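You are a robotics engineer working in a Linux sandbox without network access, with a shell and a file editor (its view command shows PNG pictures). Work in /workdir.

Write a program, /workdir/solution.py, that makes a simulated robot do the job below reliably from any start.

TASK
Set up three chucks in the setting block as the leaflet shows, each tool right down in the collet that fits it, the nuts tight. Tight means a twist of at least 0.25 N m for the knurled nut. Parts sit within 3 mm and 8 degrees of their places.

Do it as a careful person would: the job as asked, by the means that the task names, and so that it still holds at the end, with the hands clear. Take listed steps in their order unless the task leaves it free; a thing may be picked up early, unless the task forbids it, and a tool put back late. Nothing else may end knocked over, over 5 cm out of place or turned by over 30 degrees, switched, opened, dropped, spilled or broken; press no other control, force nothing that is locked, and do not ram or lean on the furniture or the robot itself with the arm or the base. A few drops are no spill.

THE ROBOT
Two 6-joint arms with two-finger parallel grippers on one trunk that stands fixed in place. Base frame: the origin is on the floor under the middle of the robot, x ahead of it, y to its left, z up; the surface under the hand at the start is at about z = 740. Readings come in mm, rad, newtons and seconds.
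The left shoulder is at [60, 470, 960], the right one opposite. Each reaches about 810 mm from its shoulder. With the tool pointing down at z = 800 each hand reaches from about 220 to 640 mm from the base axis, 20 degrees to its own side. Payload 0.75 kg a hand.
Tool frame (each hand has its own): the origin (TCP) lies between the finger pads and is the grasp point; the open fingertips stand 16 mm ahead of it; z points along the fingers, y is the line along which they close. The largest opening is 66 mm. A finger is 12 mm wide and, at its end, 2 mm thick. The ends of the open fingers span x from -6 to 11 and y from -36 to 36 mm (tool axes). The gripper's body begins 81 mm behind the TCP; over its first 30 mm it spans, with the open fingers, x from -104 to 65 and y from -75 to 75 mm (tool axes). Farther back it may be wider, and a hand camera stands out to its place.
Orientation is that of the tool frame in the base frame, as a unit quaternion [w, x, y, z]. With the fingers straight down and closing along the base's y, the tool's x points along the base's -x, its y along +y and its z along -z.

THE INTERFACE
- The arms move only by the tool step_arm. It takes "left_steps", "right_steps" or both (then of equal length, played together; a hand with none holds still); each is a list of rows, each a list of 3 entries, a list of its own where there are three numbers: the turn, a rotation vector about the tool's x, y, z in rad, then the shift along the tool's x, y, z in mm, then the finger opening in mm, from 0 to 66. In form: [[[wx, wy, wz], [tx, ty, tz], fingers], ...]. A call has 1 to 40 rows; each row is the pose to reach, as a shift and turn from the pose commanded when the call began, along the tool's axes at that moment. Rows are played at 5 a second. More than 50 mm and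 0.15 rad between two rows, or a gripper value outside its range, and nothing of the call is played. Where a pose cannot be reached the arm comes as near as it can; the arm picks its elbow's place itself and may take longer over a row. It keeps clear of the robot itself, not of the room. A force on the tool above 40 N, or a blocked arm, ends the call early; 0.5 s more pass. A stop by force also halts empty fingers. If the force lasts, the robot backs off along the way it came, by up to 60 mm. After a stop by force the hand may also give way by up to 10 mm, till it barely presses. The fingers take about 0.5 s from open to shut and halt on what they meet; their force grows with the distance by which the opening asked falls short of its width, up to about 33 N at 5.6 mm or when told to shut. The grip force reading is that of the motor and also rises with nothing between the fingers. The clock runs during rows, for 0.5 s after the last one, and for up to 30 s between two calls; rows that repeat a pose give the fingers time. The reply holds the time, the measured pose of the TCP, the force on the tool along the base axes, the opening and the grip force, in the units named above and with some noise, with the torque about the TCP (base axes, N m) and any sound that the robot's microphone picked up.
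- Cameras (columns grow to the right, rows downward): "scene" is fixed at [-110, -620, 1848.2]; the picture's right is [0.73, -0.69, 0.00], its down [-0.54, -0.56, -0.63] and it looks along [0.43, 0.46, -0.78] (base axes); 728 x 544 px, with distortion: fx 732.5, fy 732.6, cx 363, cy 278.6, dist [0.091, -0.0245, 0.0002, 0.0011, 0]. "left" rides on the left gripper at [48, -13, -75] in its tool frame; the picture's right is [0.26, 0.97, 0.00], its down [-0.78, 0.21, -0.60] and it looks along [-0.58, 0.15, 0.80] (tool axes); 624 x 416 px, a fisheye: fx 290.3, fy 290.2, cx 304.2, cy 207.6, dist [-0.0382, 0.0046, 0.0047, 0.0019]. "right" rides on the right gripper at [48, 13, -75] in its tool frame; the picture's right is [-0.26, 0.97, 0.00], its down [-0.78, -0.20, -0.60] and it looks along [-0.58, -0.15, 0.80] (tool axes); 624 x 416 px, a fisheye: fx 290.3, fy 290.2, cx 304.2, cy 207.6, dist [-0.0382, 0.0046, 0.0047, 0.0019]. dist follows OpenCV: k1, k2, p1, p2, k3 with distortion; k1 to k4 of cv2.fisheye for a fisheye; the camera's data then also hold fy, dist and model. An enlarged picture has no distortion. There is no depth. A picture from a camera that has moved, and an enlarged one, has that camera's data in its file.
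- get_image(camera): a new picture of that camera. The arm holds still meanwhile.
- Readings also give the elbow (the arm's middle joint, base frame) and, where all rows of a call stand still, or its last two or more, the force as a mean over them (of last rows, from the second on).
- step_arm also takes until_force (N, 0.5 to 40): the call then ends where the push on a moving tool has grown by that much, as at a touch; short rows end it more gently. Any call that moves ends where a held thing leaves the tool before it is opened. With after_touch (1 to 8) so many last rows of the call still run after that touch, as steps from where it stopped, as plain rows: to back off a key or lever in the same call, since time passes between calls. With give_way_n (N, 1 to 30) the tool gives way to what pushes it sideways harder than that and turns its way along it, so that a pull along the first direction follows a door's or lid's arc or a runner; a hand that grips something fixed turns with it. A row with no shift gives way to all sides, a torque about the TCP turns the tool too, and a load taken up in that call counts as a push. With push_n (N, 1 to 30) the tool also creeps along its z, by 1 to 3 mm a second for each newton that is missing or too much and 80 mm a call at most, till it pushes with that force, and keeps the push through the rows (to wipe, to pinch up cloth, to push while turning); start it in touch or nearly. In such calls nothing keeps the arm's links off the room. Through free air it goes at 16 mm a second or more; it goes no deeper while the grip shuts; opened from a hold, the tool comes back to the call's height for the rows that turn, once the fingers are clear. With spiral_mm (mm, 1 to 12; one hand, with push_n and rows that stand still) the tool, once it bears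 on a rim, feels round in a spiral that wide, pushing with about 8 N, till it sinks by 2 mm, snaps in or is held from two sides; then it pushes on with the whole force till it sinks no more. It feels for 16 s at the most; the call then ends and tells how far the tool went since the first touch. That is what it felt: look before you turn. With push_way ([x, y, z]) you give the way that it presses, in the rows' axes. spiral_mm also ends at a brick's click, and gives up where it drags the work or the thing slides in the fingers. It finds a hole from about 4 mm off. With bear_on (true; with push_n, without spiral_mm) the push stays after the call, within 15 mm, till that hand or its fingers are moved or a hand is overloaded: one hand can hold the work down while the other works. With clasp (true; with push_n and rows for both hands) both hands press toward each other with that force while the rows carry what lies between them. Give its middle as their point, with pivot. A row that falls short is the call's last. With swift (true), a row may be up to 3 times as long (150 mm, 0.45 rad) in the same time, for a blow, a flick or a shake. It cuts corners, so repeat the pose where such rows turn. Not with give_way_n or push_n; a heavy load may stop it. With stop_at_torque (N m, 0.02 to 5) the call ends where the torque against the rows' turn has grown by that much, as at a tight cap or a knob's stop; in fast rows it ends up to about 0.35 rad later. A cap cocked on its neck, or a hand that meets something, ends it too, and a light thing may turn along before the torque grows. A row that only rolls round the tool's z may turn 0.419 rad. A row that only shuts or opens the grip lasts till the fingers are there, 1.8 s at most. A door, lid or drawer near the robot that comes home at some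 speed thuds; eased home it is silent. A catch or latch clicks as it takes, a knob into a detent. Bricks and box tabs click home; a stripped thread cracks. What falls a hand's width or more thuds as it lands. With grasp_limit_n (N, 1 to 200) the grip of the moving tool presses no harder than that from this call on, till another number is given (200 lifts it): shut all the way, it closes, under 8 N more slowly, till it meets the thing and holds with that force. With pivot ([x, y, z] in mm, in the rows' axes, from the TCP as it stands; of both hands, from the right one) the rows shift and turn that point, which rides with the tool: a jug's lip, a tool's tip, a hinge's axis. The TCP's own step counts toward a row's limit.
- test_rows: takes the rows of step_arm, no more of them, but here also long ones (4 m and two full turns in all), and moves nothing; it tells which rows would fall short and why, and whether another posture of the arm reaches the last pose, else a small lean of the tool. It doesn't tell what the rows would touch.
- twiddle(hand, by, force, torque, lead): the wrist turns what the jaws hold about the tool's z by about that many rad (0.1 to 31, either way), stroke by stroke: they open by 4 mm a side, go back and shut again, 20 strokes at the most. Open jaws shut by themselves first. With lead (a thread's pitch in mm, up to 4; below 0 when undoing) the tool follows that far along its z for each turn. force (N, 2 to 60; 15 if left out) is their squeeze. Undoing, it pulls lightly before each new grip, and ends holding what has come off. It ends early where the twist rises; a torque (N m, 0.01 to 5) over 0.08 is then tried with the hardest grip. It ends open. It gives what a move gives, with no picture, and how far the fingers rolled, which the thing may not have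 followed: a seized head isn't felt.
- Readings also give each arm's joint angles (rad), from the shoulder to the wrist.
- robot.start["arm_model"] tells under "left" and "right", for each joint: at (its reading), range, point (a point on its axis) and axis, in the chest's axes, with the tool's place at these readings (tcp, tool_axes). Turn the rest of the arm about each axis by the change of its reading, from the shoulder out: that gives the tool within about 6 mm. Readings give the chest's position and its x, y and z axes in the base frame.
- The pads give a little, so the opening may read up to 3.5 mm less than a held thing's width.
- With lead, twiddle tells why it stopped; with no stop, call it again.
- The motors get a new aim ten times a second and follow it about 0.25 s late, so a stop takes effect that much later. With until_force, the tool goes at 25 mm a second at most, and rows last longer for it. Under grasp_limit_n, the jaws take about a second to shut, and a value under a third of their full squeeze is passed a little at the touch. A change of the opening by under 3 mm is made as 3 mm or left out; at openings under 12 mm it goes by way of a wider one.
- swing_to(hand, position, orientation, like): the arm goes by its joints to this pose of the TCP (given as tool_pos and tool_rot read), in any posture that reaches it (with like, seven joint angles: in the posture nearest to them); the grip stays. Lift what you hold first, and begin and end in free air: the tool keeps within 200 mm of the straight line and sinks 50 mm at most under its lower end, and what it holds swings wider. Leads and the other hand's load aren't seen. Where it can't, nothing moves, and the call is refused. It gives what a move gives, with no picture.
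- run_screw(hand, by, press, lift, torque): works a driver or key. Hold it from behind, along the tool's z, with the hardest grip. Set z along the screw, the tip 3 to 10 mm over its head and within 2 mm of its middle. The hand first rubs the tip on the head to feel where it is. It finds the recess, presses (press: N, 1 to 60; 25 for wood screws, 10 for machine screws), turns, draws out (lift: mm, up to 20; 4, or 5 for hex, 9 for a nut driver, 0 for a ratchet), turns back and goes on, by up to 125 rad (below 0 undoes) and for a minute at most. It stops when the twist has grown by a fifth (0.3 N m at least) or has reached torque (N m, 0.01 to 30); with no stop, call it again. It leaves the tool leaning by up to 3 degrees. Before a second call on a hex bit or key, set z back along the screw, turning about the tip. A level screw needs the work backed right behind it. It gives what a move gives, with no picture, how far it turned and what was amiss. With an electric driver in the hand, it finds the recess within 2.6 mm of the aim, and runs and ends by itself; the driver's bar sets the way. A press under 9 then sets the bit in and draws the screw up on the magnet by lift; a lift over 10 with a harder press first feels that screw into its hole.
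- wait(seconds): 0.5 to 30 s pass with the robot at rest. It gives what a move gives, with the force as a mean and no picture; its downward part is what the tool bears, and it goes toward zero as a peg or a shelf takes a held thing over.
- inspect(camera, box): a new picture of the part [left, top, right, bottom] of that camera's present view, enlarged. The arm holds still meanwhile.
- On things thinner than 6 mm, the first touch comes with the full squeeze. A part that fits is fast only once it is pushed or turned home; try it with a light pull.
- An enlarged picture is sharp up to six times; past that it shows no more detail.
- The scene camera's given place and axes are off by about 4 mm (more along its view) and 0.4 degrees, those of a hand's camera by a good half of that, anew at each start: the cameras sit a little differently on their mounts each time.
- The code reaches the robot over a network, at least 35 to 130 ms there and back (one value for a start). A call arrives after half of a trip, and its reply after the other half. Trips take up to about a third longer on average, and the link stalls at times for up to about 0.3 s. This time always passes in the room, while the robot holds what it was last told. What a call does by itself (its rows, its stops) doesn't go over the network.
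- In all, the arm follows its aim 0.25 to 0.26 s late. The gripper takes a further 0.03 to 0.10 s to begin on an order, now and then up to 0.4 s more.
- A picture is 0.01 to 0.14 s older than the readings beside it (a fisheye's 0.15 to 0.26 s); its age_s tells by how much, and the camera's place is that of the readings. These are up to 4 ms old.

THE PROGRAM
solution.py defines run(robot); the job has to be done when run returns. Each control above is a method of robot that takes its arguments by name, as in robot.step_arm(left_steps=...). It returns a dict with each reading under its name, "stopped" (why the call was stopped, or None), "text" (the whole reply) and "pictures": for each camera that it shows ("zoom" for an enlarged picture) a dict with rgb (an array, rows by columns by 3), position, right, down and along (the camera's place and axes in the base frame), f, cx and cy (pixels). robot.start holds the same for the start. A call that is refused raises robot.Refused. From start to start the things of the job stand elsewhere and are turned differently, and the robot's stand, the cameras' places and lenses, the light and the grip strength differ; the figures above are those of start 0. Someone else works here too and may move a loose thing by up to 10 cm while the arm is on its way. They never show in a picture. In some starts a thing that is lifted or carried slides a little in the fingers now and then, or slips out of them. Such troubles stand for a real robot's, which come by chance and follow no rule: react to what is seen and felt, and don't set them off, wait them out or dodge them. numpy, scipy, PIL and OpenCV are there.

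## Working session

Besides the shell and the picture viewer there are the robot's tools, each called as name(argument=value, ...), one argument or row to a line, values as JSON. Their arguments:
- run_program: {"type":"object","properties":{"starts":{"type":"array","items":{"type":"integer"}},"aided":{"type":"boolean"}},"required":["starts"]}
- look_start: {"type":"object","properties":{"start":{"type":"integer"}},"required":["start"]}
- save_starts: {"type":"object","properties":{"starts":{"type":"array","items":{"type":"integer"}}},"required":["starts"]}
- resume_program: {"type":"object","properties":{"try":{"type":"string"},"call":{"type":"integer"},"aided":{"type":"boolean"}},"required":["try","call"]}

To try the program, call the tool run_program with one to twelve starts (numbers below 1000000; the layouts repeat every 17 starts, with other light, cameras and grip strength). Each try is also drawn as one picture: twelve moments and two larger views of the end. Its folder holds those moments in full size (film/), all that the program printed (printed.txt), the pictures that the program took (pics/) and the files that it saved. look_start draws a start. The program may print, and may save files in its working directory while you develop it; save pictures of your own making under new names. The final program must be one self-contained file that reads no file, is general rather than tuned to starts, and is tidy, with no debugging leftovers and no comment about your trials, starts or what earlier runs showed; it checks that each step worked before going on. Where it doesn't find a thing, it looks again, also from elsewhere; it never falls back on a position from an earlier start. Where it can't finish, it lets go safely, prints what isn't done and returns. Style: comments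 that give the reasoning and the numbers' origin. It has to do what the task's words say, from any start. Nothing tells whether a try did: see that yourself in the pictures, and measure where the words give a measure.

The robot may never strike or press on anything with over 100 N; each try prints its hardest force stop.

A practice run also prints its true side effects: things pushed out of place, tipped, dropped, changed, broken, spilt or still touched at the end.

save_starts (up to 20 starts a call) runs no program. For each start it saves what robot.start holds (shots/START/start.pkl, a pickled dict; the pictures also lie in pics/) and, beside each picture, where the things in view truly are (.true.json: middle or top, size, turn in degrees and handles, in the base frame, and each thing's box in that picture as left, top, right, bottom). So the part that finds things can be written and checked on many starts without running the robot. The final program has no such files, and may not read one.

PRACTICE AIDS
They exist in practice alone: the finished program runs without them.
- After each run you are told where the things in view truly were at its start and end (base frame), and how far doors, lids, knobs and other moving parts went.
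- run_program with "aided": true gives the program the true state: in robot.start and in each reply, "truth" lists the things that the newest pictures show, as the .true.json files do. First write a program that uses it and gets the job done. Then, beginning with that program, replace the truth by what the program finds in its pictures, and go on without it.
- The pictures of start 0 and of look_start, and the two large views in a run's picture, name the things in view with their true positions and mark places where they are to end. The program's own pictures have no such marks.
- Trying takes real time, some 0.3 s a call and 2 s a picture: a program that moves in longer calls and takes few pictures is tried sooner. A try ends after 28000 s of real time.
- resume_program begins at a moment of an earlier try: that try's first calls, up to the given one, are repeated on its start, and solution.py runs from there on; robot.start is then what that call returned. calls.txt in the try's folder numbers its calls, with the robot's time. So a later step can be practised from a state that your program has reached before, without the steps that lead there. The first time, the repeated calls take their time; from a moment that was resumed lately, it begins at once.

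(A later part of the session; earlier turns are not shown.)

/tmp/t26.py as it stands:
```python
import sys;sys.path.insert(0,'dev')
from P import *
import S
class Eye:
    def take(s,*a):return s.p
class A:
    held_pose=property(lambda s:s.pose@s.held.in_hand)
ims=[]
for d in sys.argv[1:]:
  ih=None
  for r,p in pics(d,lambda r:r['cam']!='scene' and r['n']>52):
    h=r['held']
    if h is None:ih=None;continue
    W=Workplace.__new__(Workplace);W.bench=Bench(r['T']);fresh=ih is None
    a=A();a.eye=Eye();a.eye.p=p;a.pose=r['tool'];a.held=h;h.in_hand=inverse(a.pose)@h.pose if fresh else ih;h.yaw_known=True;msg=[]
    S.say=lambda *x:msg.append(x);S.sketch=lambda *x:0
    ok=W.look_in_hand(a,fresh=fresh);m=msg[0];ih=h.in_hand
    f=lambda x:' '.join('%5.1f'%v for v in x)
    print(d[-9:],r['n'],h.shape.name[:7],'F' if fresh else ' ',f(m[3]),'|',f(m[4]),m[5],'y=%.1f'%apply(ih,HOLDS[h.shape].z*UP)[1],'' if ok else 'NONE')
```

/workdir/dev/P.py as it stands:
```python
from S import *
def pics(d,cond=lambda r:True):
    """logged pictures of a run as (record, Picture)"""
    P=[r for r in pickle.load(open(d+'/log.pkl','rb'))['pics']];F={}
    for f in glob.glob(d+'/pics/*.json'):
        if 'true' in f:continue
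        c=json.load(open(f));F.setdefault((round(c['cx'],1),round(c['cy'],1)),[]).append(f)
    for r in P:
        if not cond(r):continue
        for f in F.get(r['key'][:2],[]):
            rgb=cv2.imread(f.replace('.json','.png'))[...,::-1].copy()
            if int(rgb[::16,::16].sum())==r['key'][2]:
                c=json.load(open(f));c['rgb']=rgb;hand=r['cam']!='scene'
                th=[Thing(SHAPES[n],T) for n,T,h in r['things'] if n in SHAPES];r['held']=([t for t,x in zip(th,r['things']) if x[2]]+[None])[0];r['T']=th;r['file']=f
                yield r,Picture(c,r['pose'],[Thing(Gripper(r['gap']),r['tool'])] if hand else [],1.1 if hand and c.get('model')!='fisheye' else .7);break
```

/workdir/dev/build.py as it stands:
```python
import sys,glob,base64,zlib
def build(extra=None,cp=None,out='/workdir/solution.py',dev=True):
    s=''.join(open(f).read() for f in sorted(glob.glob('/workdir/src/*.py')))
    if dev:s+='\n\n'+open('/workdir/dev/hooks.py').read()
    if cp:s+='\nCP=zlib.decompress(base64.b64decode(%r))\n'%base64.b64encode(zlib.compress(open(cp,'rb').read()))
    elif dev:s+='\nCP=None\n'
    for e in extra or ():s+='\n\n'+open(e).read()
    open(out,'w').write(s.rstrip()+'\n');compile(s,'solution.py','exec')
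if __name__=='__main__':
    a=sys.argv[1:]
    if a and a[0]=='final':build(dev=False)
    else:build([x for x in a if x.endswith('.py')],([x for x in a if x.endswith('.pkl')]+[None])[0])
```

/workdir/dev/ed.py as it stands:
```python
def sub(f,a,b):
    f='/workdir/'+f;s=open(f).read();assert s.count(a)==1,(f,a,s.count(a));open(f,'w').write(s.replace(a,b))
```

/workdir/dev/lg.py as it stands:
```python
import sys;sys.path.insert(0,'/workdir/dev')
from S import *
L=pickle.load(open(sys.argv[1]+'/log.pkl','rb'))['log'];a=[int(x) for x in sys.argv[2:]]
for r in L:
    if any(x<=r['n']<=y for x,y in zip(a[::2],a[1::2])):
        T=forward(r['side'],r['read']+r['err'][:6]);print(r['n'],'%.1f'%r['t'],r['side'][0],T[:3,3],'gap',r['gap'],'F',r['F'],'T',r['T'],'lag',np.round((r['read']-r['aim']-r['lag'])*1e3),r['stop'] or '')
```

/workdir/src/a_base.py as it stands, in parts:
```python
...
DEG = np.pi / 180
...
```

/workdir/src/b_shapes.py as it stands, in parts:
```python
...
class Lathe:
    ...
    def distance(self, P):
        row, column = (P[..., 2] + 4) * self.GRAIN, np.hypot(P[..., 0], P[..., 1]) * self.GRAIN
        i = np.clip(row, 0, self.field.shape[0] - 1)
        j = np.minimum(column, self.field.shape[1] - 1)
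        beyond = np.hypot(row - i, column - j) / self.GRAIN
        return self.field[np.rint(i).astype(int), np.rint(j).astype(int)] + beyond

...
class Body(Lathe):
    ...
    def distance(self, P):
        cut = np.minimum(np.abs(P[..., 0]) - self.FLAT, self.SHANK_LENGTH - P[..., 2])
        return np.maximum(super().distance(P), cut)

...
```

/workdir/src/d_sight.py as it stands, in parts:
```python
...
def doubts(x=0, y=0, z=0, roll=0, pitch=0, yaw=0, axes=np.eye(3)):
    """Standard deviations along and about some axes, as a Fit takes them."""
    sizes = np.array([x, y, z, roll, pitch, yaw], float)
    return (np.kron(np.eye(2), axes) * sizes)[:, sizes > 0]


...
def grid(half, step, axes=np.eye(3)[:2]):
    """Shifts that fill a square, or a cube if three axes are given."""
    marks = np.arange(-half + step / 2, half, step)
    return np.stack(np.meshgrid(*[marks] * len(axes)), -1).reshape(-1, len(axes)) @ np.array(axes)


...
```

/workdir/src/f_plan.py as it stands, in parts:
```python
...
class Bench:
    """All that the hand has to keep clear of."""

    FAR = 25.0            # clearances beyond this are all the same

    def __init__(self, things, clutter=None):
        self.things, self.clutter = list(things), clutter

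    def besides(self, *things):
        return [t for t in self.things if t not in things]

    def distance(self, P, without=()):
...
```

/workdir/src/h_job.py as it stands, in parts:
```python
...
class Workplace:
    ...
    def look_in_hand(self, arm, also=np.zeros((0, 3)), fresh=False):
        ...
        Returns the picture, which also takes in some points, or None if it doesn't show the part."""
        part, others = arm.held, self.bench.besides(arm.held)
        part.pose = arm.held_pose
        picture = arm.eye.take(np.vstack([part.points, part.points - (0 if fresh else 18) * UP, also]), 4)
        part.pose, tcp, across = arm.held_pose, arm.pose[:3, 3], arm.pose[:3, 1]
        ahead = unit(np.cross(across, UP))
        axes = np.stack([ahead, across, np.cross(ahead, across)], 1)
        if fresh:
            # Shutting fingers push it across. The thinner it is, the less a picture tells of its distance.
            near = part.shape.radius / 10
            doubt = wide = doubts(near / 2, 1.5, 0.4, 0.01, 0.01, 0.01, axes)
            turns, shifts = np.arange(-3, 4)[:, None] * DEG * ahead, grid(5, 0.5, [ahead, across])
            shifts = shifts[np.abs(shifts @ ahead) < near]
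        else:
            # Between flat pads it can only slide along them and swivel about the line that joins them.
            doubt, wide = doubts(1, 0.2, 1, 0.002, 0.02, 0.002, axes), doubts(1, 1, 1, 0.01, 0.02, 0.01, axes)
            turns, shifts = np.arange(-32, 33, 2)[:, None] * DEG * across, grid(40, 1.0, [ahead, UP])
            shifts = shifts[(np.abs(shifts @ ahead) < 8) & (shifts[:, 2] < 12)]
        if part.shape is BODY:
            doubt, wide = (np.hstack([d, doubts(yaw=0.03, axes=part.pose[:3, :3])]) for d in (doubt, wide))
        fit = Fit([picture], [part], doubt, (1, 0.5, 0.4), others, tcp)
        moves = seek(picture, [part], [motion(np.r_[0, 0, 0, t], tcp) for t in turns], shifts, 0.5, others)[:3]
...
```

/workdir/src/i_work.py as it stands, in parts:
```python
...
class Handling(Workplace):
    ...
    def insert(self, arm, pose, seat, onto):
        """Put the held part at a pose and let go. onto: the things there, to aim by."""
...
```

```bash
cd /workdir; cat > /tmp/e.py <<'E'
import sys;sys.path.insert(0,'/workdir/dev')
from ed import sub
sub('src/h_job.py','''            # Shutting fingers push it across. The thinner it is, the less a picture tells of its distance.
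            near = part.shape.radius / 10
            doubt = wide = doubts(near / 2, 1.5, 0.4, 0.01, 0.01, 0.01, axes)
            turns, shifts = np.arange(-3, 4)[:, None] * DEG * ahead, grid(5, 0.5, [ahead, across])
            shifts = shifts[np.abs(shifts @ ahead) < near]
''','''            # The shutting fingers push it over the bench and set it parallel to themselves.
            doubt = wide = doubts(1.5, 1.5, 0.4, 0.01, 0.01, 0.01, axes)
            turns, shifts = np.arange(-3, 4)[:, None] * DEG * ahead, grid(5, 0.5, [ahead, across])
''')
E
python3 /tmp/e.py; python3 /tmp/t26.py runs/025_start24 runs/025_start21 runs/029_start21 runs/029_start30 | grep -E "edge|reamer|test|NONE|collet|small|large"; python3 dev/build.py
```

```text
5_start24 198 small c F   0.2  -0.2   0.1  -0.1  -0.1  -0.0 |  -2.5   1.3  -0.2   0.9  -0.2   0.0 41/74 63/77 y=-0.0 
5_start24 203 small c    -0.1  -0.0  -0.2  -0.0  -0.3  -0.0 |   2.1   0.4 -34.3   0.1 -14.0  -0.0 59/77 38/73 y=-0.0 
5_start24 252 large c F   0.3  -0.1   0.0  -0.0  -0.0   0.0 |   1.8   1.2   0.1   0.8  -0.0  -0.0 32/77 58/78 y=-0.3 
5_start24 257 large c    -0.1  -0.0   0.0  -0.0   0.0  -0.0 |   2.3   0.2   1.1   0.1  -5.4   0.0 59/78 55/76 y=-0.3 
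5_start24 280 edge fi F  -0.0  -0.3  -0.0   0.0  -0.0  -0.0 |   2.2   1.5  -0.0   1.0   0.0  -0.0 6/16 12/13 y=-0.6 
5_start24 286 edge fi    -0.5  -0.2   0.3  -0.0   0.2  -0.0 |  -2.9  -0.1   3.2  -0.2   2.0   0.0 31/34 33/33 y=-0.7 
5_start24 311 reamer F   0.4   0.3   0.0   0.2  -0.1   0.0 |   1.2   0.7   0.0   1.0   0.0   0.0 14/14 14/14 y=0.1 
5_start24 317 reamer    -0.9  -0.1  -0.2  -0.0   0.4  -0.0 | -27.2   0.4 -30.5   0.2  18.2  -0.0 9/33 32/40 y=0.4 
5_start24 367 test ba F   0.6   0.7  -0.0   0.1  -0.1   0.0 |   0.7   0.7  -0.0   0.0  -0.0   0.0 12/12 12/12 y=-0.2 
5_start24 372 test ba    -0.4   0.1  -0.2   0.0   0.2  -0.0 |  10.6  -0.2 -31.5  -0.1 -14.0   0.0 11/34 12/39 y=-0.2 NONE
5_start21 171 small c F  -0.1   0.3   0.0   0.0  -0.0  -0.0 |  -0.2   1.3  -0.1  -0.2  -0.2  -0.0 40/74 68/77 y=0.1 
5_start21 176 small c    -0.1   0.1  -0.1  -0.0   0.1  -0.0 |   4.6   0.1 -30.7  -0.0 -17.8  -0.0 62/75 31/73 y=0.2 
5_start21 222 large c F   0.2  -0.2   0.1   0.1  -0.0  -0.0 |   1.4  -0.7  -0.1   0.8  -0.3  -0.0 42/78 58/80 y=-0.7 
5_start21 227 large c     0.1  -0.0  -0.1  -0.0  -0.1  -0.0 |   3.8   0.1   0.2  -0.1  -6.0  -0.0 63/82 61/82 y=-0.8 
5_start21 248 edge fi F   0.3   0.3   0.0  -0.0  -0.0  -0.0 |   1.9  -2.0  -0.1  -0.9  -0.1   0.0 8/17 16/16 y=-0.4 
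5_start21 254 edge fi     0.6   0.0  -0.3   0.0  -0.5   0.0 |   4.3  -0.1  -4.0  -0.1  -6.0  -0.0 37/37 40/43 y=-0.4 
5_start21 281 reamer F  -0.2  -0.4  -0.1  -0.1  -0.0   0.0 |   0.4  -1.8   0.1  -1.9   0.0  -0.0 15/15 14/15 y=-1.1 
5_start21 286 reamer     0.1  -0.0   0.0  -0.0  -0.1   0.0 |   1.9  -0.2 -37.0  -0.0  -6.1  -0.0 6/33 11/27 y=-1.1 NONE
5_start21 308 test ba F   0.0  -0.1  -0.0   0.1  -0.0   0.0 |   1.4   0.2   0.1   1.0   0.0   0.0 14/17 17/17 y=-1.0 
5_start21 313 test ba    -0.4  -0.0  -0.1  -0.0   0.3   0.0 |  -0.4  -0.1  -0.3  -0.0   0.5   0.0 38/39 38/39 y=-1.0 
9_start21 102 small c F  -0.0   0.0  -0.0  -0.1  -0.0   0.0 |  -0.7   1.3  -0.0  -2.2  -0.1   0.0 29/72 68/79 y=1.1 
9_start21 108 small c    -0.2   0.0  -0.1  -0.0   0.2   0.0 |  -0.5  -0.1   0.3  -0.1   0.0  -0.0 62/79 59/76 y=1.1 
9_start21 134 edge fi F   0.4  -0.5   0.0  -0.0  -0.0  -0.0 |   3.6  -1.1  -0.1   0.1   0.0  -0.0 14/16 14/14 y=-1.1 
9_start21 140 edge fi    -0.2   0.1  -0.2   0.0   0.0   0.0 |   3.4  -0.2  -5.2  -0.1  -4.1  -0.0 33/35 38/41 y=-1.1 
9_start30 67 chuck b     0.3  -0.0   0.2   0.0  -0.3   0.0 |  -1.7   0.0  -6.5   0.0   5.5   0.2 16/74 23/89 y=0.8 NONE
9_start30 92 large c F   0.2   0.0   0.1   0.0  -0.1   0.0 |   3.1  -1.9   0.2  -3.1  -0.1  -0.0 35/69 39/68 y=0.8 
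9_start30 97 large c     0.1  -0.0   0.0  -0.0   0.0  -0.0 |  -1.2  -0.2   0.6   0.1   0.4  -0.0 41/69 52/68 y=0.6 
9_start30 116 test ba F  -0.4  -0.4  -0.1  -0.1   0.0  -0.0 |  -1.4  -2.4   0.1  -2.7  -0.0  -0.0 16/18 18/25 y=0.5 
9_start30 121 test ba    -0.3  -0.0  -0.5  -0.0   0.2  -0.0 |   0.0  -0.3  -1.5  -0.1   3.6  -0.0 38/39 34/38 y=0.4 
```

run_program(
  starts=[21,31,32,33],
)

```text
start 21: the program ran to its end; ended at 332 s after 199 calls; force stops 0; side effects: none; picture: runs/030_start21/film.png
truly, at the start (base frame, mm): chuck body middle [499.0, 304.0, 773.0], turned -114.0 degrees; small collet middle [339.0, 172.0, 760.0], turned -15.0 degrees; edge finder middle [453.0, -229.0, 790.0], turned -60.0 degrees; chuck body middle [386.0, 87.0, 773.0], turned 53.0 degrees; medium collet middle [425.0, 249.0, 760.0], turned -2.0 degrees; reamer middle [405.0, -256.0, 794.0], turned -60.0 degrees; chuck body middle [388.0, -18.0, 773.0], turned 83.0 degrees; large collet middle [282.0, 78.0, 760.0], turned 83.0 degrees; test bar middle [501.0, -201.0, 788.0], turned -60.0 degrees; knurled nut middle [278.0, -15.0, 752.0], turned -94.0 degrees; knurled nut middle [375.0, -112.0, 752.0], turned -66.0 degrees; knurled nut middle [302.0, -230.0, 752.0], turned -94.0 degrees; tool block middle [453.0, -229.0, 757.0], turned -60.0 degrees; locking pin middle [350.0, 366.0, 764.0], turned -90.0 degrees; pin rest middle [350.0, 355.0, 752.0], turned -90.0 degrees; chuck block middle [475.0, 182.0, 755.0], turned -90.0 degrees
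truly, at the end (base frame, mm): chuck body middle [504.0, 298.0, 773.0], turned -112.0 degrees; small collet middle [339.0, 172.0, 760.0], turned -15.0 degrees; edge finder middle [453.0, -229.0, 790.0], turned -60.0 degrees; chuck body middle [386.0, 87.0, 773.0], turned 53.0 degrees; medium collet middle [425.0, 249.0, 760.0], turned -2.0 degrees; reamer middle [405.0, -256.0, 794.0], turned -60.0 degrees; chuck body middle [388.0, -18.0, 773.0], turned 83.0 degrees; large collet middle [282.0, 78.0, 760.0], turned 83.0 degrees; test bar middle [501.0, -201.0, 788.0], turned -60.0 degrees; knurled nut middle [278.0, -15.0, 752.0], turned -94.0 degrees; knurled nut middle [375.0, -112.0, 752.0], turned -66.0 degrees; knurled nut middle [302.0, -230.0, 752.0], turned -94.0 degrees; locking pin middle [350.0, 366.0, 764.0], turned -90.0 degrees; pin rest middle [350.0, 355.0, 752.0], turned -90.0 degrees; bush plate middle [300.0, -445.0, 759.0], turned -90.0 degrees; locator screw middle [408.0, -375.0, 767.0], turned -90.0 degrees
T1: no free way for the left arm
T1: no free way for the left arm
T1: no free way for the left arm
T1: no free way for the left arm
T1: no free way for the left arm
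T1: no free way for the left arm
T1: no free way for the left arm
Giving up: the chuck body could not be fitted
Not done - T1: chuck body, small collet, edge finder, knurled nut, tightening; T2: chuck body, medium collet, reamer, knurled nut, tightening; T3: chuck body, large collet, test bar, knurled nut, tightening

start 31: the program ran to its end; ended at 358 s after 222 calls; force stops 0; side effects: none; picture: runs/030_start31/film.png
truly, at the start (base frame, mm): chuck body middle [399.0, -151.0, 773.0], turned -22.0 degrees; small collet middle [325.0, 38.0, 760.0], turned 98.0 degrees; edge finder middle [517.0, -300.0, 790.0], turned -77.0 degrees; chuck body middle [574.0, -121.0, 773.0], turned 156.0 degrees; medium collet middle [271.0, -34.0, 760.0], turned 104.0 degrees; reamer middle [463.0, -312.0, 794.0], turned -77.0 degrees; chuck body middle [571.0, 13.0, 773.0], turned 10.0 degrees; large collet middle [385.0, 8.0, 760.0], turned 157.0 degrees; test bar middle [571.0, -288.0, 788.0], turned -77.0 degrees; knurled nut middle [312.0, -104.0, 752.0], turned 9.0 degrees; knurled nut middle [277.0, -226.0, 752.0], turned -86.0 degrees; knurled nut middle [275.0, -340.0, 752.0], turned 151.0 degrees; tool block middle [517.0, -300.0, 757.0], turned -77.0 degrees; locking pin middle [350.0, 266.0, 764.0], turned -90.0 degrees; locator screw middle [408.0, -475.0, 767.0], turned -90.0 degrees; chuck block middle [475.0, 82.0, 755.0], turned -90.0 degrees
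truly, at the end (base frame, mm): chuck body middle [399.0, -151.0, 773.0], turned -22.0 degrees; small collet middle [325.0, 38.0, 760.0], turned 98.0 degrees; edge finder middle [517.0, -300.0, 790.0], turned -77.0 degrees; chuck body middle [574.0, -121.0, 773.0], turned 156.0 degrees; medium collet middle [271.0, -34.0, 760.0], turned 104.0 degrees; reamer middle [463.0, -312.0, 794.0], turned -77.0 degrees; chuck body middle [583.0, 25.0, 773.0], turned 13.0 degrees; large collet middle [385.0, 8.0, 760.0], turned 157.0 degrees; test bar middle [571.0, -288.0, 788.0], turned -77.0 degrees; knurled nut middle [312.0, -104.0, 752.0], turned 9.0 degrees; knurled nut middle [277.0, -226.0, 752.0], turned -86.0 degrees; knurled nut middle [275.0, -340.0, 752.0], turned 151.0 degrees; locking pin middle [350.0, 266.0, 764.0], turned -90.0 degrees; letter t type middle [317.0, 381.0, 767.0], turned -90.0 degrees; pin rest middle [350.0, 255.0, 752.0], turned -90.0 degrees; letter x type middle [317.0, 427.0, 767.0], turned -90.0 degrees
T1: no free way for the right arm
T1: no free way for the right arm
T1: no free way for the right arm
T1: no free way for the right arm
T1: no free way for the right arm
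T1: no free way for the left arm
T1: no free way for the left arm
Giving up: the chuck body could not be fitted
Not done - T1: chuck body, small collet, edge finder, knurled nut, tightening; T2: chuck body, medium collet, reamer, knurled nut, tightening; T3: chuck body, large collet, test bar, knurled nut, tightening

start 32: the program ran to its end; ended at 342 s after 215 calls; force stops 0; side effects: none; picture: runs/030_start32/film.png
truly, at the start (base frame, mm): chuck body middle [495.0, 90.0, 773.0], turned -6.0 degrees; small collet middle [305.0, -51.0, 760.0], turned 9.0 degrees; edge finder middle [476.0, -366.0, 790.0], turned -79.0 degrees; chuck body middle [615.0, -89.0, 773.0], turned -55.0 degrees; medium collet middle [466.0, -79.0, 760.0], turned 111.0 degrees; reamer middle [422.0, -376.0, 794.0], turned -79.0 degrees; chuck body middle [384.0, -58.0, 773.0], turned 91.0 degrees; large collet middle [339.0, 16.0, 760.0], turned 154.0 degrees; test bar middle [530.0, -356.0, 788.0], turned -79.0 degrees; knurled nut middle [411.0, -145.0, 752.0], turned -98.0 degrees; knurled nut middle [449.0, -270.0, 752.0], turned -147.0 degrees; knurled nut middle [339.0, -320.0, 752.0], turned 149.0 degrees; locking pin middle [400.0, 216.0, 764.0], turned -90.0 degrees; pin rest middle [400.0, 205.0, 752.0], turned -90.0 degrees; chuck block middle [525.0, 32.0, 755.0], turned -90.0 degrees; tool block middle [476.0, -366.0, 757.0], turned -79.0 degrees
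truly, at the end (base frame, mm): chuck body middle [500.0, 103.0, 773.0], turned -8.0 degrees; small collet middle [305.0, -51.0, 760.0], turned 9.0 degrees; edge finder middle [476.0, -366.0, 790.0], turned -79.0 degrees; chuck body middle [615.0, -89.0, 773.0], turned -55.0 degrees; medium collet middle [466.0, -79.0, 760.0], turned 111.0 degrees; reamer middle [422.0, -376.0, 794.0], turned -79.0 degrees; chuck body middle [384.0, -58.0, 773.0], turned 91.0 degrees; large collet middle [339.0, 16.0, 760.0], turned 154.0 degrees; test bar middle [530.0, -356.0, 788.0], turned -79.0 degrees; knurled nut middle [411.0, -145.0, 752.0], turned -98.0 degrees; knurled nut middle [449.0, -270.0, 752.0], turned -147.0 degrees; knurled nut middle [339.0, -320.0, 752.0], turned 149.0 degrees; letter t type middle [367.0, 331.0, 767.0], turned -90.0 degrees; letter x type middle [367.0, 377.0, 767.0], turned -90.0 degrees; locking pin middle [400.0, 216.0, 764.0], turned -90.0 degrees; pin rest middle [400.0, 205.0, 752.0], turned -90.0 degrees
T1: no free way for the right arm
T1: no free way for the right arm
T1: no free way for the right arm
T1: no free way for the right arm
T1: no free way for the right arm
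T1: no free way for the right arm
T1: no free way for the right arm
Giving up: the chuck body could not be fitted
Not done - T1: chuck body, small collet, edge finder, knurled nut, tightening; T2: chuck body, medium collet, reamer, knurled nut, tightening; T3: chuck body, large collet, test bar, knurled nut, tightening

start 33: the program ran to its end; ended at 361 s after 217 calls; force stops 0; side effects: none; picture: runs/030_start33/film.png
truly, at the start (base frame, mm): chuck body middle [603.0, 155.0, 773.0], turned 132.0 degrees; small collet middle [527.0, -112.0, 760.0], turned -76.0 degrees; edge finder middle [626.0, -324.0, 790.0], turned -89.0 degrees; chuck body middle [460.0, -104.0, 773.0], turned -85.0 degrees; medium collet middle [494.0, -11.0, 760.0], turned 45.0 degrees; reamer middle [571.0, -324.0, 794.0], turned -89.0 degrees; chuck body middle [460.0, 151.0, 773.0], turned 51.0 degrees; large collet middle [410.0, 14.0, 760.0], turned 3.0 degrees; test bar middle [681.0, -323.0, 788.0], turned -89.0 degrees; knurled nut middle [364.0, -60.0, 752.0], turned 140.0 degrees; knurled nut middle [388.0, -175.0, 752.0], turned -23.0 degrees; knurled nut middle [501.0, -249.0, 752.0], turned 126.0 degrees; locking pin middle [450.0, 266.0, 764.0], turned -90.0 degrees; pin rest middle [450.0, 255.0, 752.0], turned -90.0 degrees; letter t type middle [417.0, 381.0, 767.0], turned -90.0 degrees; letter h type middle [463.0, 381.0, 767.0], turned -90.0 degrees
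truly, at the end (base frame, mm): chuck body middle [626.0, 144.0, 773.0], turned 132.0 degrees; small collet middle [527.0, -112.0, 760.0], turned -76.0 degrees; edge finder middle [626.0, -324.0, 790.0], turned -89.0 degrees; chuck body middle [460.0, -104.0, 773.0], turned -85.0 degrees; medium collet middle [494.0, -11.0, 760.0], turned 45.0 degrees; reamer middle [571.0, -324.0, 794.0], turned -89.0 degrees; chuck body middle [460.0, 148.0, 773.0], turned 51.0 degrees; large collet middle [410.0, 14.0, 760.0], turned 3.0 degrees; test bar middle [681.0, -323.0, 788.0], turned -89.0 degrees; knurled nut middle [364.0, -60.0, 752.0], turned 140.0 degrees; knurled nut middle [388.0, -175.0, 752.0], turned -23.0 degrees; knurled nut middle [501.0, -249.0, 752.0], turned 126.0 degrees; locking pin middle [450.0, 266.0, 764.0], turned -90.0 degrees
T1: no free way for the left arm
T1: no free way for the left arm
T1: no free way for the left arm
T1: no free way for the left arm
T1: no free way for the left arm
T1: no free way for the left arm
T1: no free way for the left arm
Giving up: the chuck body could not be fitted
Not done - T1: chuck body, small collet, edge finder, knurled nut, tightening; T2: chuck body, medium collet, reamer, knurled nut, tightening; T3: chuck body, large collet, test bar, knurled nut, tightening
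```

```bash
cd /workdir; head -40 runs/030_start21/out.txt | cut -c1-260; head -22 runs/030_start33/out.txt | cut -c1-260; python3 dev/lg.py runs/030_start21 55 75
```

```text
[49 128] survey 598.3723552226331 [('setting ', 493.0, -4.0), ('tool blo', 456.0, -227.0), ('chuck bl', 477.0, 187.0), ('edge fin', 456.0, -226.0), ('reamer', 409.0, -253.0), ('test bar', 504.0, -199.0), ('knurled ', 378.0, -109.0), ('knurled ', 305.0, -228.0)
[52 128] bores [np.float64(7.9), np.float64(4.65), np.float64(6.15)]
[52 128] grasp chuck body [500.96 310.94 773.  ] left cost 0.4 tilt 20
[54 152] locate chuck body [-3.53  0.79 -2.27] 98 114
[54 152] yaw -24 0.142 0.129
[57 156] locate chuck body [-0.24  0.17  0.17] 89 105
[57 156] yaw -24 0.258 0.185
[58 158] gap 41.8 21.7
[59 158] in hand chuck body True [-0.34  0.08 -0.03  0.13  0.04 -0.23] [-0.36  0.16  0.    0.24  0.04  0.05] 95/100 96/101
[61 160] in hand chuck body False [-0.09 -0.03  0.03  0.    0.05  0.03] [-0.13  0.   -0.11  0.01  0.21  0.19] 91/100 93/100
[61 160] turn cost 1.2903576523752136
[61 160] PRINT T1: no free way for the left arm
[62 164]   lower [ 2.64 -0.73 22.52 -0.02 -0.47 -0.43] 0.0 [0.4, -0.1, -0.9]
[63 165]   lower [-0.06  0.35 18.1  -0.1   0.23  0.14] 0 [-1.4, 1.1, -1.5]
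[64 166]   lower [ 0.63 -0.71 14.69  0.1  -0.07  0.06] 0 [1.2, 0.8, -2.1]
[65 167]   lower [ 1.26 -1.41 11.72 -0.18 -0.35  0.19] 0 [0.4, -0.4, -3.0]
[66 168]   lower [-0.36 -0.25  7.32  0.19  0.13 -0.18] 0 [-2.0, 1.0, -1.6]
[67 170]   lower [ 0.46 -0.82  4.75 -0.   -0.02 -0.08] 0 [-1.2, -0.5, 0.2]
[68 170]   lower [ 1.24 -0.74  4.61 -0.01 -0.24 -0.06] 0 [-1.5, 0.3, 3.8]
[69 172]   lower [ 2.28 -0.79  4.52 -0.04 -0.46  0.11] 1.5 [-2.3, -0.7, 6.1]
[73 175] grasp chuck body [499.4 311.9 771.1] left cost 0.4 tilt 20
[76 181] locate chuck body [ 0.31 -0.81  0.  ] 101 117
[76 181] yaw 3 0.159 0.093
[78 183] locate chuck body [-0.04  0.09 -0.07] 105 110
[78 183] yaw 0 0.238 0.152
[79 185] gap 41.2 22.1
[80 185] in hand chuck body True [ 0.19  0.15  0.04 -0.09 -0.07 -0.12] [-0.69  1.45 -0.17  0.2   0.04  0.43] 37/100 96/100
[82 187] in hand chuck body False [ 0.   -0.02 -0.09 -0.03  0.06 -0.05] [ 0.   -0.11 -0.16 -0.14  0.11 -0.32] 91/100 90/100
[82 187] turn cost 0.21713091300554027
[82 187] PRINT T1: no free way for the left arm
[83 191]   lower [-0.43 -1.4  24.26 -0.38 -0.46  0.28] 0.0 [1.4, -0.4, -2.0]
[84 192]   lower [-0.85  0.35 22.25  0.34 -0.08 -0.05] 0 [-3.2, 1.9, -2.8]
[85 193]   lower [-0.51 -0.04 20.36  0.3  -0.07 -0.21] 0 [-3.4, 1.2, -1.8]
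[86 194]   lower [-0.63  0.06 18.07  0.31  0.06 -0.19] 0 [-3.9, 1.5, -2.8]
[87 195]   lower [-0.28  0.04 14.19  0.37  0.18 -0.24] 0 [-5.0, 2.0, -2.5]
[88 196]   lower [ 0.13 -0.75 10.98 -0.07  0.09  0.18] 0 [0.0, -0.5, -1.7]
[89 197]   lower [ 0.25 -0.7   7.99 -0.11  0.06  0.06] 0 [0.5, -0.5, -2.9]
[90 198]   lower [-0.59 -0.15  4.85 -0.05  0.3   0.14] 0 [-2.1, 0.3, 1.3]
[91 199]   lower [-0.45 -0.16  4.7  -0.05  0.27  0.2 ] 0 [-1.7, 0.5, 5.7]
[92 200]   lower [-0.2  -0.06  4.61  0.02  0.19  0.26] 1.5 [-2.5, -1.2, 10.6]
[51 118] survey 691.5149462885563 [('setting ', 587.0, -109.0), ('tool blo', 622.0, -325.0), ('chuck bl', 570.0, 80.0), ('edge fin', 623.0, -324.0), ('reamer', 568.0, -325.0), ('test bar', 677.0, -324.0), ('knurled ', 498.0, -249.0), ('knurled ', 360.0, -61.0)
[54 118] bores [np.float64(4.65), np.float64(6.15), np.float64(7.9)]
[54 118] grasp chuck body [597.62 152.87 773.  ] left cost 3.9 tilt 50
[56 148] locate chuck body [ 1.03  3.29 -1.23] 52 95
[56 148] yaw 42 0.136 0.067
[56 148] grasp chuck body [598.66 156.1  771.76] left cost 5.4 tilt 45
[60 156] locate chuck body [ 0.53 -0.17 -1.78] 100 108
[60 156] yaw 3 0.211 0.148
[62 159] locate chuck body [ 0.3  -0.27  0.21] 101 115
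[62 159] yaw -3 0.312 0.223
[63 161] gap 41.0 32.7
[64 161] in hand chuck body True [-0.54  0.09 -0.22 -0.18  0.05  0.18] [-0.55  0.09 -0.2  -0.19  0.02  0.17] 98/108 99/108
[66 162] in hand chuck body False [-0.02 -0.03 -0.   -0.02 -0.02  0.06] [ 0.01 -0.04 -0.06 -0.05  0.07  0.02] 102/108 102/108
[66 162] turn cost 3.467333306987007
[66 162] PRINT T1: no free way for the left arm
[67 166]   lower [ 0.2  -0.78 23.99 -0.02  0.05 -0.38] 0.0 [-0.4, 1.1, -0.8]
[68 168]   lower [ 0.65 -0.42 22.54  0.15 -0.04 -0.45] 0 [0.1, 0.0, -1.6]
[69 169]   lower [ 0.59 -0.33 21.02  0.16 -0.05 -0.46] 0 [-0.8, -0.1, -1.2]
[70 170]   lower [-0.43  0.77 16.34  0.35  0.24 -0.36] 0 [-0.6, 0.8, -0.4]
[71 171]   lower [-0.79  1.26 11.69  0.38  0.31 -0.3 ] 0 [-1.5, 1.4, -1.0]
[72 172]   lower [ 0.67  0.73  8.2   0.25 -0.08 -0.16] 0 [-3.1, 2.0, -2.6]
[73 173]   lower [ 0.84  0.7   5.3   0.14 -0.12 -0.12] 0 [-1.9, 1.7, -0.8]
55 154.0 l [499.42 311.91 831.98] gap 58.0 F [ 1.2 -0.2  1.7] T [ 0.04  0.05 -0.03] lag [ -1.  -1.   0.   8.  -4. -10.] 
56 155.8 l [497.88 310.28 791.14] gap 58.0 F [ 0.3 -0.4  1. ] T [ 0.    0.   -0.04] lag [-2.  1. -2. -9. -1.  7.] 
58 158.1 l [497.42 311.04 790.22] gap 41.8 F [-0.1 -0.5  3.7] T [-0.01  0.13 -0.01] lag [-4.  2.  2.  6. -1. -7.] 
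60 159.9 l [497.74 309.48 831.33] gap 41.8 F [ 0.1 -1.3 -5.3] T [-0.01 -0.04  0.01] lag [-5. -0. -3.  2.  3. -7.] 
62 164.4 l [500.03 310.77 807.95] gap 41.8 F [ 0.4 -0.1 -0.9] T [ 0.02  0.06 -0.03] lag [-0.  1. -2.  7. -8.  0.] 
63 165.4 l [497.98 311.92 803.53] gap 41.8 F [-1.4  1.1 -1.5] T [ 0.05  0.   -0.06] lag [ 2.  4. -2. -5. -0.  4.] 
64 166.4 l [498.4  310.68 800.11] gap 41.8 F [ 1.2  0.8 -2.1] T [0.03 0.03 0.01] lag [-2.  3. -4.  3.  2. -5.] 
65 167.4 l [498.77 310.24 797.15] gap 41.8 F [ 0.4 -0.4 -3. ] T [0.   0.   0.01] lag [ -2.   1.  -2.   4.  -4. -10.] 
66 168.4 l [497.59 311.05 792.74] gap 41.8 F [-2.   1.  -1.6] T [-0.09 -0.03  0.01] lag [-2.  4. -2.  2.  1.  1.] 
67 169.5 l [498.28 310.66 790.18] gap 41.8 F [-1.2 -0.5  0.2] T [0.05 0.07 0.02] lag [-1.  0. -3. -1.  2.  2.] 
68 170.5 l [498.85 310.75 790.04] gap 41.8 F [-1.5  0.3  3.8] T [ 0.08  0.2  -0.01] lag [-1. -5. -3.  1.  3.  1.] 
69 171.5 l [499.69 310.72 789.95] gap 41.8 F [-2.3 -0.7  6.1] T [ 0.01  0.11 -0.07] lag [-1. -9. -6.  7.  2. -6.] 
70 172.5 l [499.49 311.19 790.82] gap 41.8 F [-1.8  1.5 -3.2] T [ 0.   -0.02 -0.03] lag [-0. -1. -3. -2.  7.  1.] 
71 173.7 l [501.67 308.94 791.42] gap 57.8 F [ 1.  -0.6 -1.5] T [0.01 0.03 0.04] lag [-1. 10. -1. -6. -3. -0.] 
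72 175.3 l [501.62 308.67 828.57] gap 57.8 F [-0.1  0.4 -2.2] T [-0.01 -0.06 -0.02] lag [ 0.  9. -7. -5.  5. -2.] 
74 179.8 l [504.86 310.3  850.29] gap 57.8 F [-4.5  1.8 -0.3] T [-0.02 -0.06 -0.02] lag [-1.  3. -6.  4.  0. -0.] 
75 181.0 l [499.55 311.05 830.88] gap 57.8 F [0.  0.3 1.5] T [-0.01 -0.02 -0.03] lag [-1.  4. -5. -6. -1. -5.] 
```

```bash
cd /workdir; python3 - <<'E'
import sys;sys.path.insert(0,'/workdir/dev')
from ed import sub
sub('src/f_plan.py','FAR = 25.0 ','FAR = 28.0 ')
E
python3 dev/build.py
```

```text
(no output)
```

run_program(
  starts=[21,31,32,33],
)

```text
start 21: the program ran to its end; ended at 627 s after 443 calls; force stops 0; side effects: chuck nut is still touched; picture: runs/031_start21/film.png
truly, at the start (base frame, mm): chuck body middle [499.0, 304.0, 773.0], turned -114.0 degrees; small collet middle [339.0, 172.0, 760.0], turned -15.0 degrees; edge finder middle [453.0, -229.0, 790.0], turned -60.0 degrees; chuck body middle [386.0, 87.0, 773.0], turned 53.0 degrees; medium collet middle [425.0, 249.0, 760.0], turned -2.0 degrees; reamer middle [405.0, -256.0, 794.0], turned -60.0 degrees; chuck body middle [388.0, -18.0, 773.0], turned 83.0 degrees; large collet middle [282.0, 78.0, 760.0], turned 83.0 degrees; test bar middle [501.0, -201.0, 788.0], turned -60.0 degrees; knurled nut middle [278.0, -15.0, 752.0], turned -94.0 degrees; knurled nut middle [375.0, -112.0, 752.0], turned -66.0 degrees; knurled nut middle [302.0, -230.0, 752.0], turned -94.0 degrees; tool block middle [453.0, -229.0, 757.0], turned -60.0 degrees; locking pin middle [350.0, 366.0, 764.0], turned -90.0 degrees; pin rest middle [350.0, 355.0, 752.0], turned -90.0 degrees; chuck block middle [475.0, 182.0, 755.0], turned -90.0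 degrees
truly, at the end (base frame, mm): chuck body middle [490.0, 65.0, 783.0], turned 90.0 degrees; small collet middle [490.0, 65.0, 810.0], turned -138.0 degrees; edge finder middle [489.0, 65.0, 834.0], turned 177.0 degrees; chuck body middle [490.0, -10.0, 783.0], turned 90.0 degrees; medium collet middle [491.0, -11.0, 810.0], turned -120.0 degrees; reamer middle [491.0, -11.0, 838.0], turned -141.0 degrees; chuck body middle [490.0, -85.0, 783.0], turned 92.0 degrees; large collet middle [490.0, -85.0, 810.0], turned 80.0 degrees; test bar middle [490.0, -85.0, 832.0], turned -27.0 degrees; knurled nut middle [489.0, 64.0, 921.0], turned -140.0 degrees; knurled nut middle [375.0, -112.0, 752.0], turned -66.0 degrees; knurled nut middle [302.0, -230.0, 752.0], turned -94.0 degrees; chuck block middle [475.0, 182.0, 755.0], turned -90.0 degrees; leaflet middle [718.0, 1.0, 873.0], turned -89.0 degrees; tool block middle [453.0, -229.0, 757.0], turned -60.0 degrees; locking pin middle [350.0, 366.0, 764.0], turned -90.0 degrees
T3: the large collet is not where it was
T1: the edge finder is not home
T2: the reamer is not home
T2: the reamer has slid in the fingers

start 31: the program ran to its end; ended at 673 s after 271 calls; force stops 0; side effects: none; picture: runs/031_start31/film.png
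truly, at the start (base frame, mm): chuck body middle [399.0, -151.0, 773.0], turned -22.0 degrees; small collet middle [325.0, 38.0, 760.0], turned 98.0 degrees; edge finder middle [517.0, -300.0, 790.0], turned -77.0 degrees; chuck body middle [574.0, -121.0, 773.0], turned 156.0 degrees; medium collet middle [271.0, -34.0, 760.0], turned 104.0 degrees; reamer middle [463.0, -312.0, 794.0], turned -77.0 degrees; chuck body middle [571.0, 13.0, 773.0], turned 10.0 degrees; large collet middle [385.0, 8.0, 760.0], turned 157.0 degrees; test bar middle [571.0, -288.0, 788.0], turned -77.0 degrees; knurled nut middle [312.0, -104.0, 752.0], turned 9.0 degrees; knurled nut middle [277.0, -226.0, 752.0], turned -86.0 degrees; knurled nut middle [275.0, -340.0, 752.0], turned 151.0 degrees; tool block middle [517.0, -300.0, 757.0], turned -77.0 degrees; locking pin middle [350.0, 266.0, 764.0], turned -90.0 degrees; locator screw middle [408.0, -475.0, 767.0], turned -90.0 degrees; chuck block middle [475.0, 82.0, 755.0], turned -90.0 degrees
truly, at the end (base frame, mm): chuck body middle [488.0, -201.0, 800.0], turned -87.0 degrees; small collet middle [325.0, 38.0, 760.0], turned 98.0 degrees; edge finder middle [517.0, -332.0, 790.0], turned -86.0 degrees; chuck body middle [490.0, -110.0, 783.0], turned 90.0 degrees; medium collet middle [271.0, -34.0, 760.0], turned 104.0 degrees; reamer middle [462.0, -336.0, 794.0], turned -84.0 degrees; chuck body middle [490.0, -35.0, 783.0], turned 90.0 degrees; large collet middle [385.0, 8.0, 760.0], turned 157.0 degrees; test bar middle [572.0, -328.0, 788.0], turned -86.0 degrees; knurled nut middle [312.0, -104.0, 752.0], turned 9.0 degrees; knurled nut middle [277.0, -226.0, 752.0], turned -86.0 degrees; knurled nut middle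 [275.0, -340.0, 752.0], turned 151.0 degrees; locking pin middle [350.0, 266.0, 764.0], turned -90.0 degrees; letter t type middle [317.0, 381.0, 767.0], turned -90.0 degrees; pin rest middle [350.0, 255.0, 752.0], turned -90.0 degrees; letter h type middle [363.0, 381.0, 767.0], turned -90.0 degrees
T3: the chuck body slipped out of the fingers
T3: the chuck body is not where it was
T3: the chuck body is not where it was
T3: the chuck body is not where it was
T3: the chuck body is not where it was
T3: the chuck body is not where it was
T3: the chuck body is not where it was
Giving up: the chuck body could not be fitted
Not done - T1: small collet, edge finder, knurled nut, tightening; T2: medium collet, reamer, knurled nut, tightening; T3: chuck body, large collet, test bar, knurled nut, tightening

start 32: the program ran to its end; ended at 666 s after 442 calls; force stops 0; side effects: chuck nut is still touched; picture: runs/031_start32/film.png
truly, at the start (base frame, mm): chuck body middle [495.0, 90.0, 773.0], turned -6.0 degrees; small collet middle [305.0, -51.0, 760.0], turned 9.0 degrees; edge finder middle [476.0, -366.0, 790.0], turned -79.0 degrees; chuck body middle [615.0, -89.0, 773.0], turned -55.0 degrees; medium collet middle [466.0, -79.0, 760.0], turned 111.0 degrees; reamer middle [422.0, -376.0, 794.0], turned -79.0 degrees; chuck body middle [384.0, -58.0, 773.0], turned 91.0 degrees; large collet middle [339.0, 16.0, 760.0], turned 154.0 degrees; test bar middle [530.0, -356.0, 788.0], turned -79.0 degrees; knurled nut middle [411.0, -145.0, 752.0], turned -98.0 degrees; knurled nut middle [449.0, -270.0, 752.0], turned -147.0 degrees; knurled nut middle [339.0, -320.0, 752.0], turned 149.0 degrees; locking pin middle [400.0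, 216.0, 764.0], turned -90.0 degrees; pin rest middle [400.0, 205.0, 752.0], turned -90.0 degrees; chuck block middle [525.0, 32.0, 755.0], turned -90.0 degrees; tool block middle [476.0, -366.0, 757.0], turned -79.0 degrees
truly, at the end (base frame, mm): chuck body middle [540.0, -85.0, 783.0], turned -91.0 degrees; small collet middle [540.0, -84.0, 810.0], turned 37.0 degrees; edge finder middle [540.0, -84.0, 834.0], turned -160.0 degrees; chuck body middle [540.0, -235.0, 783.0], turned -90.0 degrees; medium collet middle [540.0, -159.0, 810.0], turned 112.0 degrees; reamer middle [540.0, -159.0, 838.0], turned 1.0 degrees; chuck body middle [540.0, -160.0, 783.0], turned 90.0 degrees; large collet middle [539.0, -235.0, 810.0], turned 150.0 degrees; test bar middle [540.0, -235.0, 832.0], turned -157.0 degrees; knurled nut middle [542.0, -83.0, 923.0], turned -88.0 degrees; knurled nut middle [449.0, -270.0, 752.0], turned -147.0 degrees; knurled nut middle [339.0, -320.0, 752.0], turned 149.0 degrees; chuck block middle [525.0, 32.0, 755.0], turned -90.0 degrees; leaflet middle [792.0, -106.0, 873.0], turned -81.0 degrees; tool block middle [476.0, -367.0, 757.0], turned -79.0 degrees; locking pin middle [400.0, 216.0, 764.0], turned -90.0 degrees
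T3: the test bar is not where it was
T3: the test bar is not where it was

start 33: the program ran to its end; ended at 553 s after 389 calls; force stops 0; side effects: chuck nut is still touched; chuck nut does not stay where it was left; picture: runs/031_start33/film.png
truly, at the start (base frame, mm): chuck body middle [603.0, 155.0, 773.0], turned 132.0 degrees; small collet middle [527.0, -112.0, 760.0], turned -76.0 degrees; edge finder middle [626.0, -324.0, 790.0], turned -89.0 degrees; chuck body middle [460.0, -104.0, 773.0], turned -85.0 degrees; medium collet middle [494.0, -11.0, 760.0], turned 45.0 degrees; reamer middle [571.0, -324.0, 794.0], turned -89.0 degrees; chuck body middle [460.0, 151.0, 773.0], turned 51.0 degrees; large collet middle [410.0, 14.0, 760.0], turned 3.0 degrees; test bar middle [681.0, -323.0, 788.0], turned -89.0 degrees; knurled nut middle [364.0, -60.0, 752.0], turned 140.0 degrees; knurled nut middle [388.0, -175.0, 752.0], turned -23.0 degrees; knurled nut middle [501.0, -249.0, 752.0], turned 126.0 degrees; locking pin middle [450.0, 266.0, 764.0], turned -90.0 degrees; pin rest middle [450.0, 255.0, 752.0], turned -90.0 degrees; letter t type middle [417.0, 381.0, 767.0], turned -90.0 degrees; letter h type middle [463.0, 381.0, 767.0], turned -90.0 degrees
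truly, at the end (base frame, mm): chuck body middle [590.0, -35.0, 783.0], turned 90.0 degrees; small collet middle [591.0, -35.0, 810.0], turned -21.0 degrees; edge finder middle [591.0, -35.0, 834.0], turned -121.0 degrees; chuck body middle [590.0, -185.0, 783.0], turned -91.0 degrees; medium collet middle [590.0, -110.0, 810.0], turned 36.0 degrees; reamer middle [590.0, -110.0, 838.0], turned -12.0 degrees; chuck body middle [590.0, -110.0, 783.0], turned 91.0 degrees; large collet middle [590.0, -186.0, 810.0], turned -31.0 degrees; test bar middle [591.0, -186.0, 832.0], turned -96.0 degrees; knurled nut middle [590.0, -36.0, 918.0], turned 150.0 degrees; knurled nut middle [388.0, -175.0, 752.0], turned -23.0 degrees; knurled nut middle [501.0, -249.0, 752.0], turned 126.0 degrees; chuck block middle [575.0, 82.0, 755.0], turned -90.0 degrees; leaflet middle [830.0, -119.0, 873.0], turned -91.0 degrees; tool block middle [626.0, -323.0, 757.0], turned -90.0 degrees; locking pin middle [450.0, 266.0, 764.0], turned -90.0 degrees
T2: the chuck body is not where it was
```

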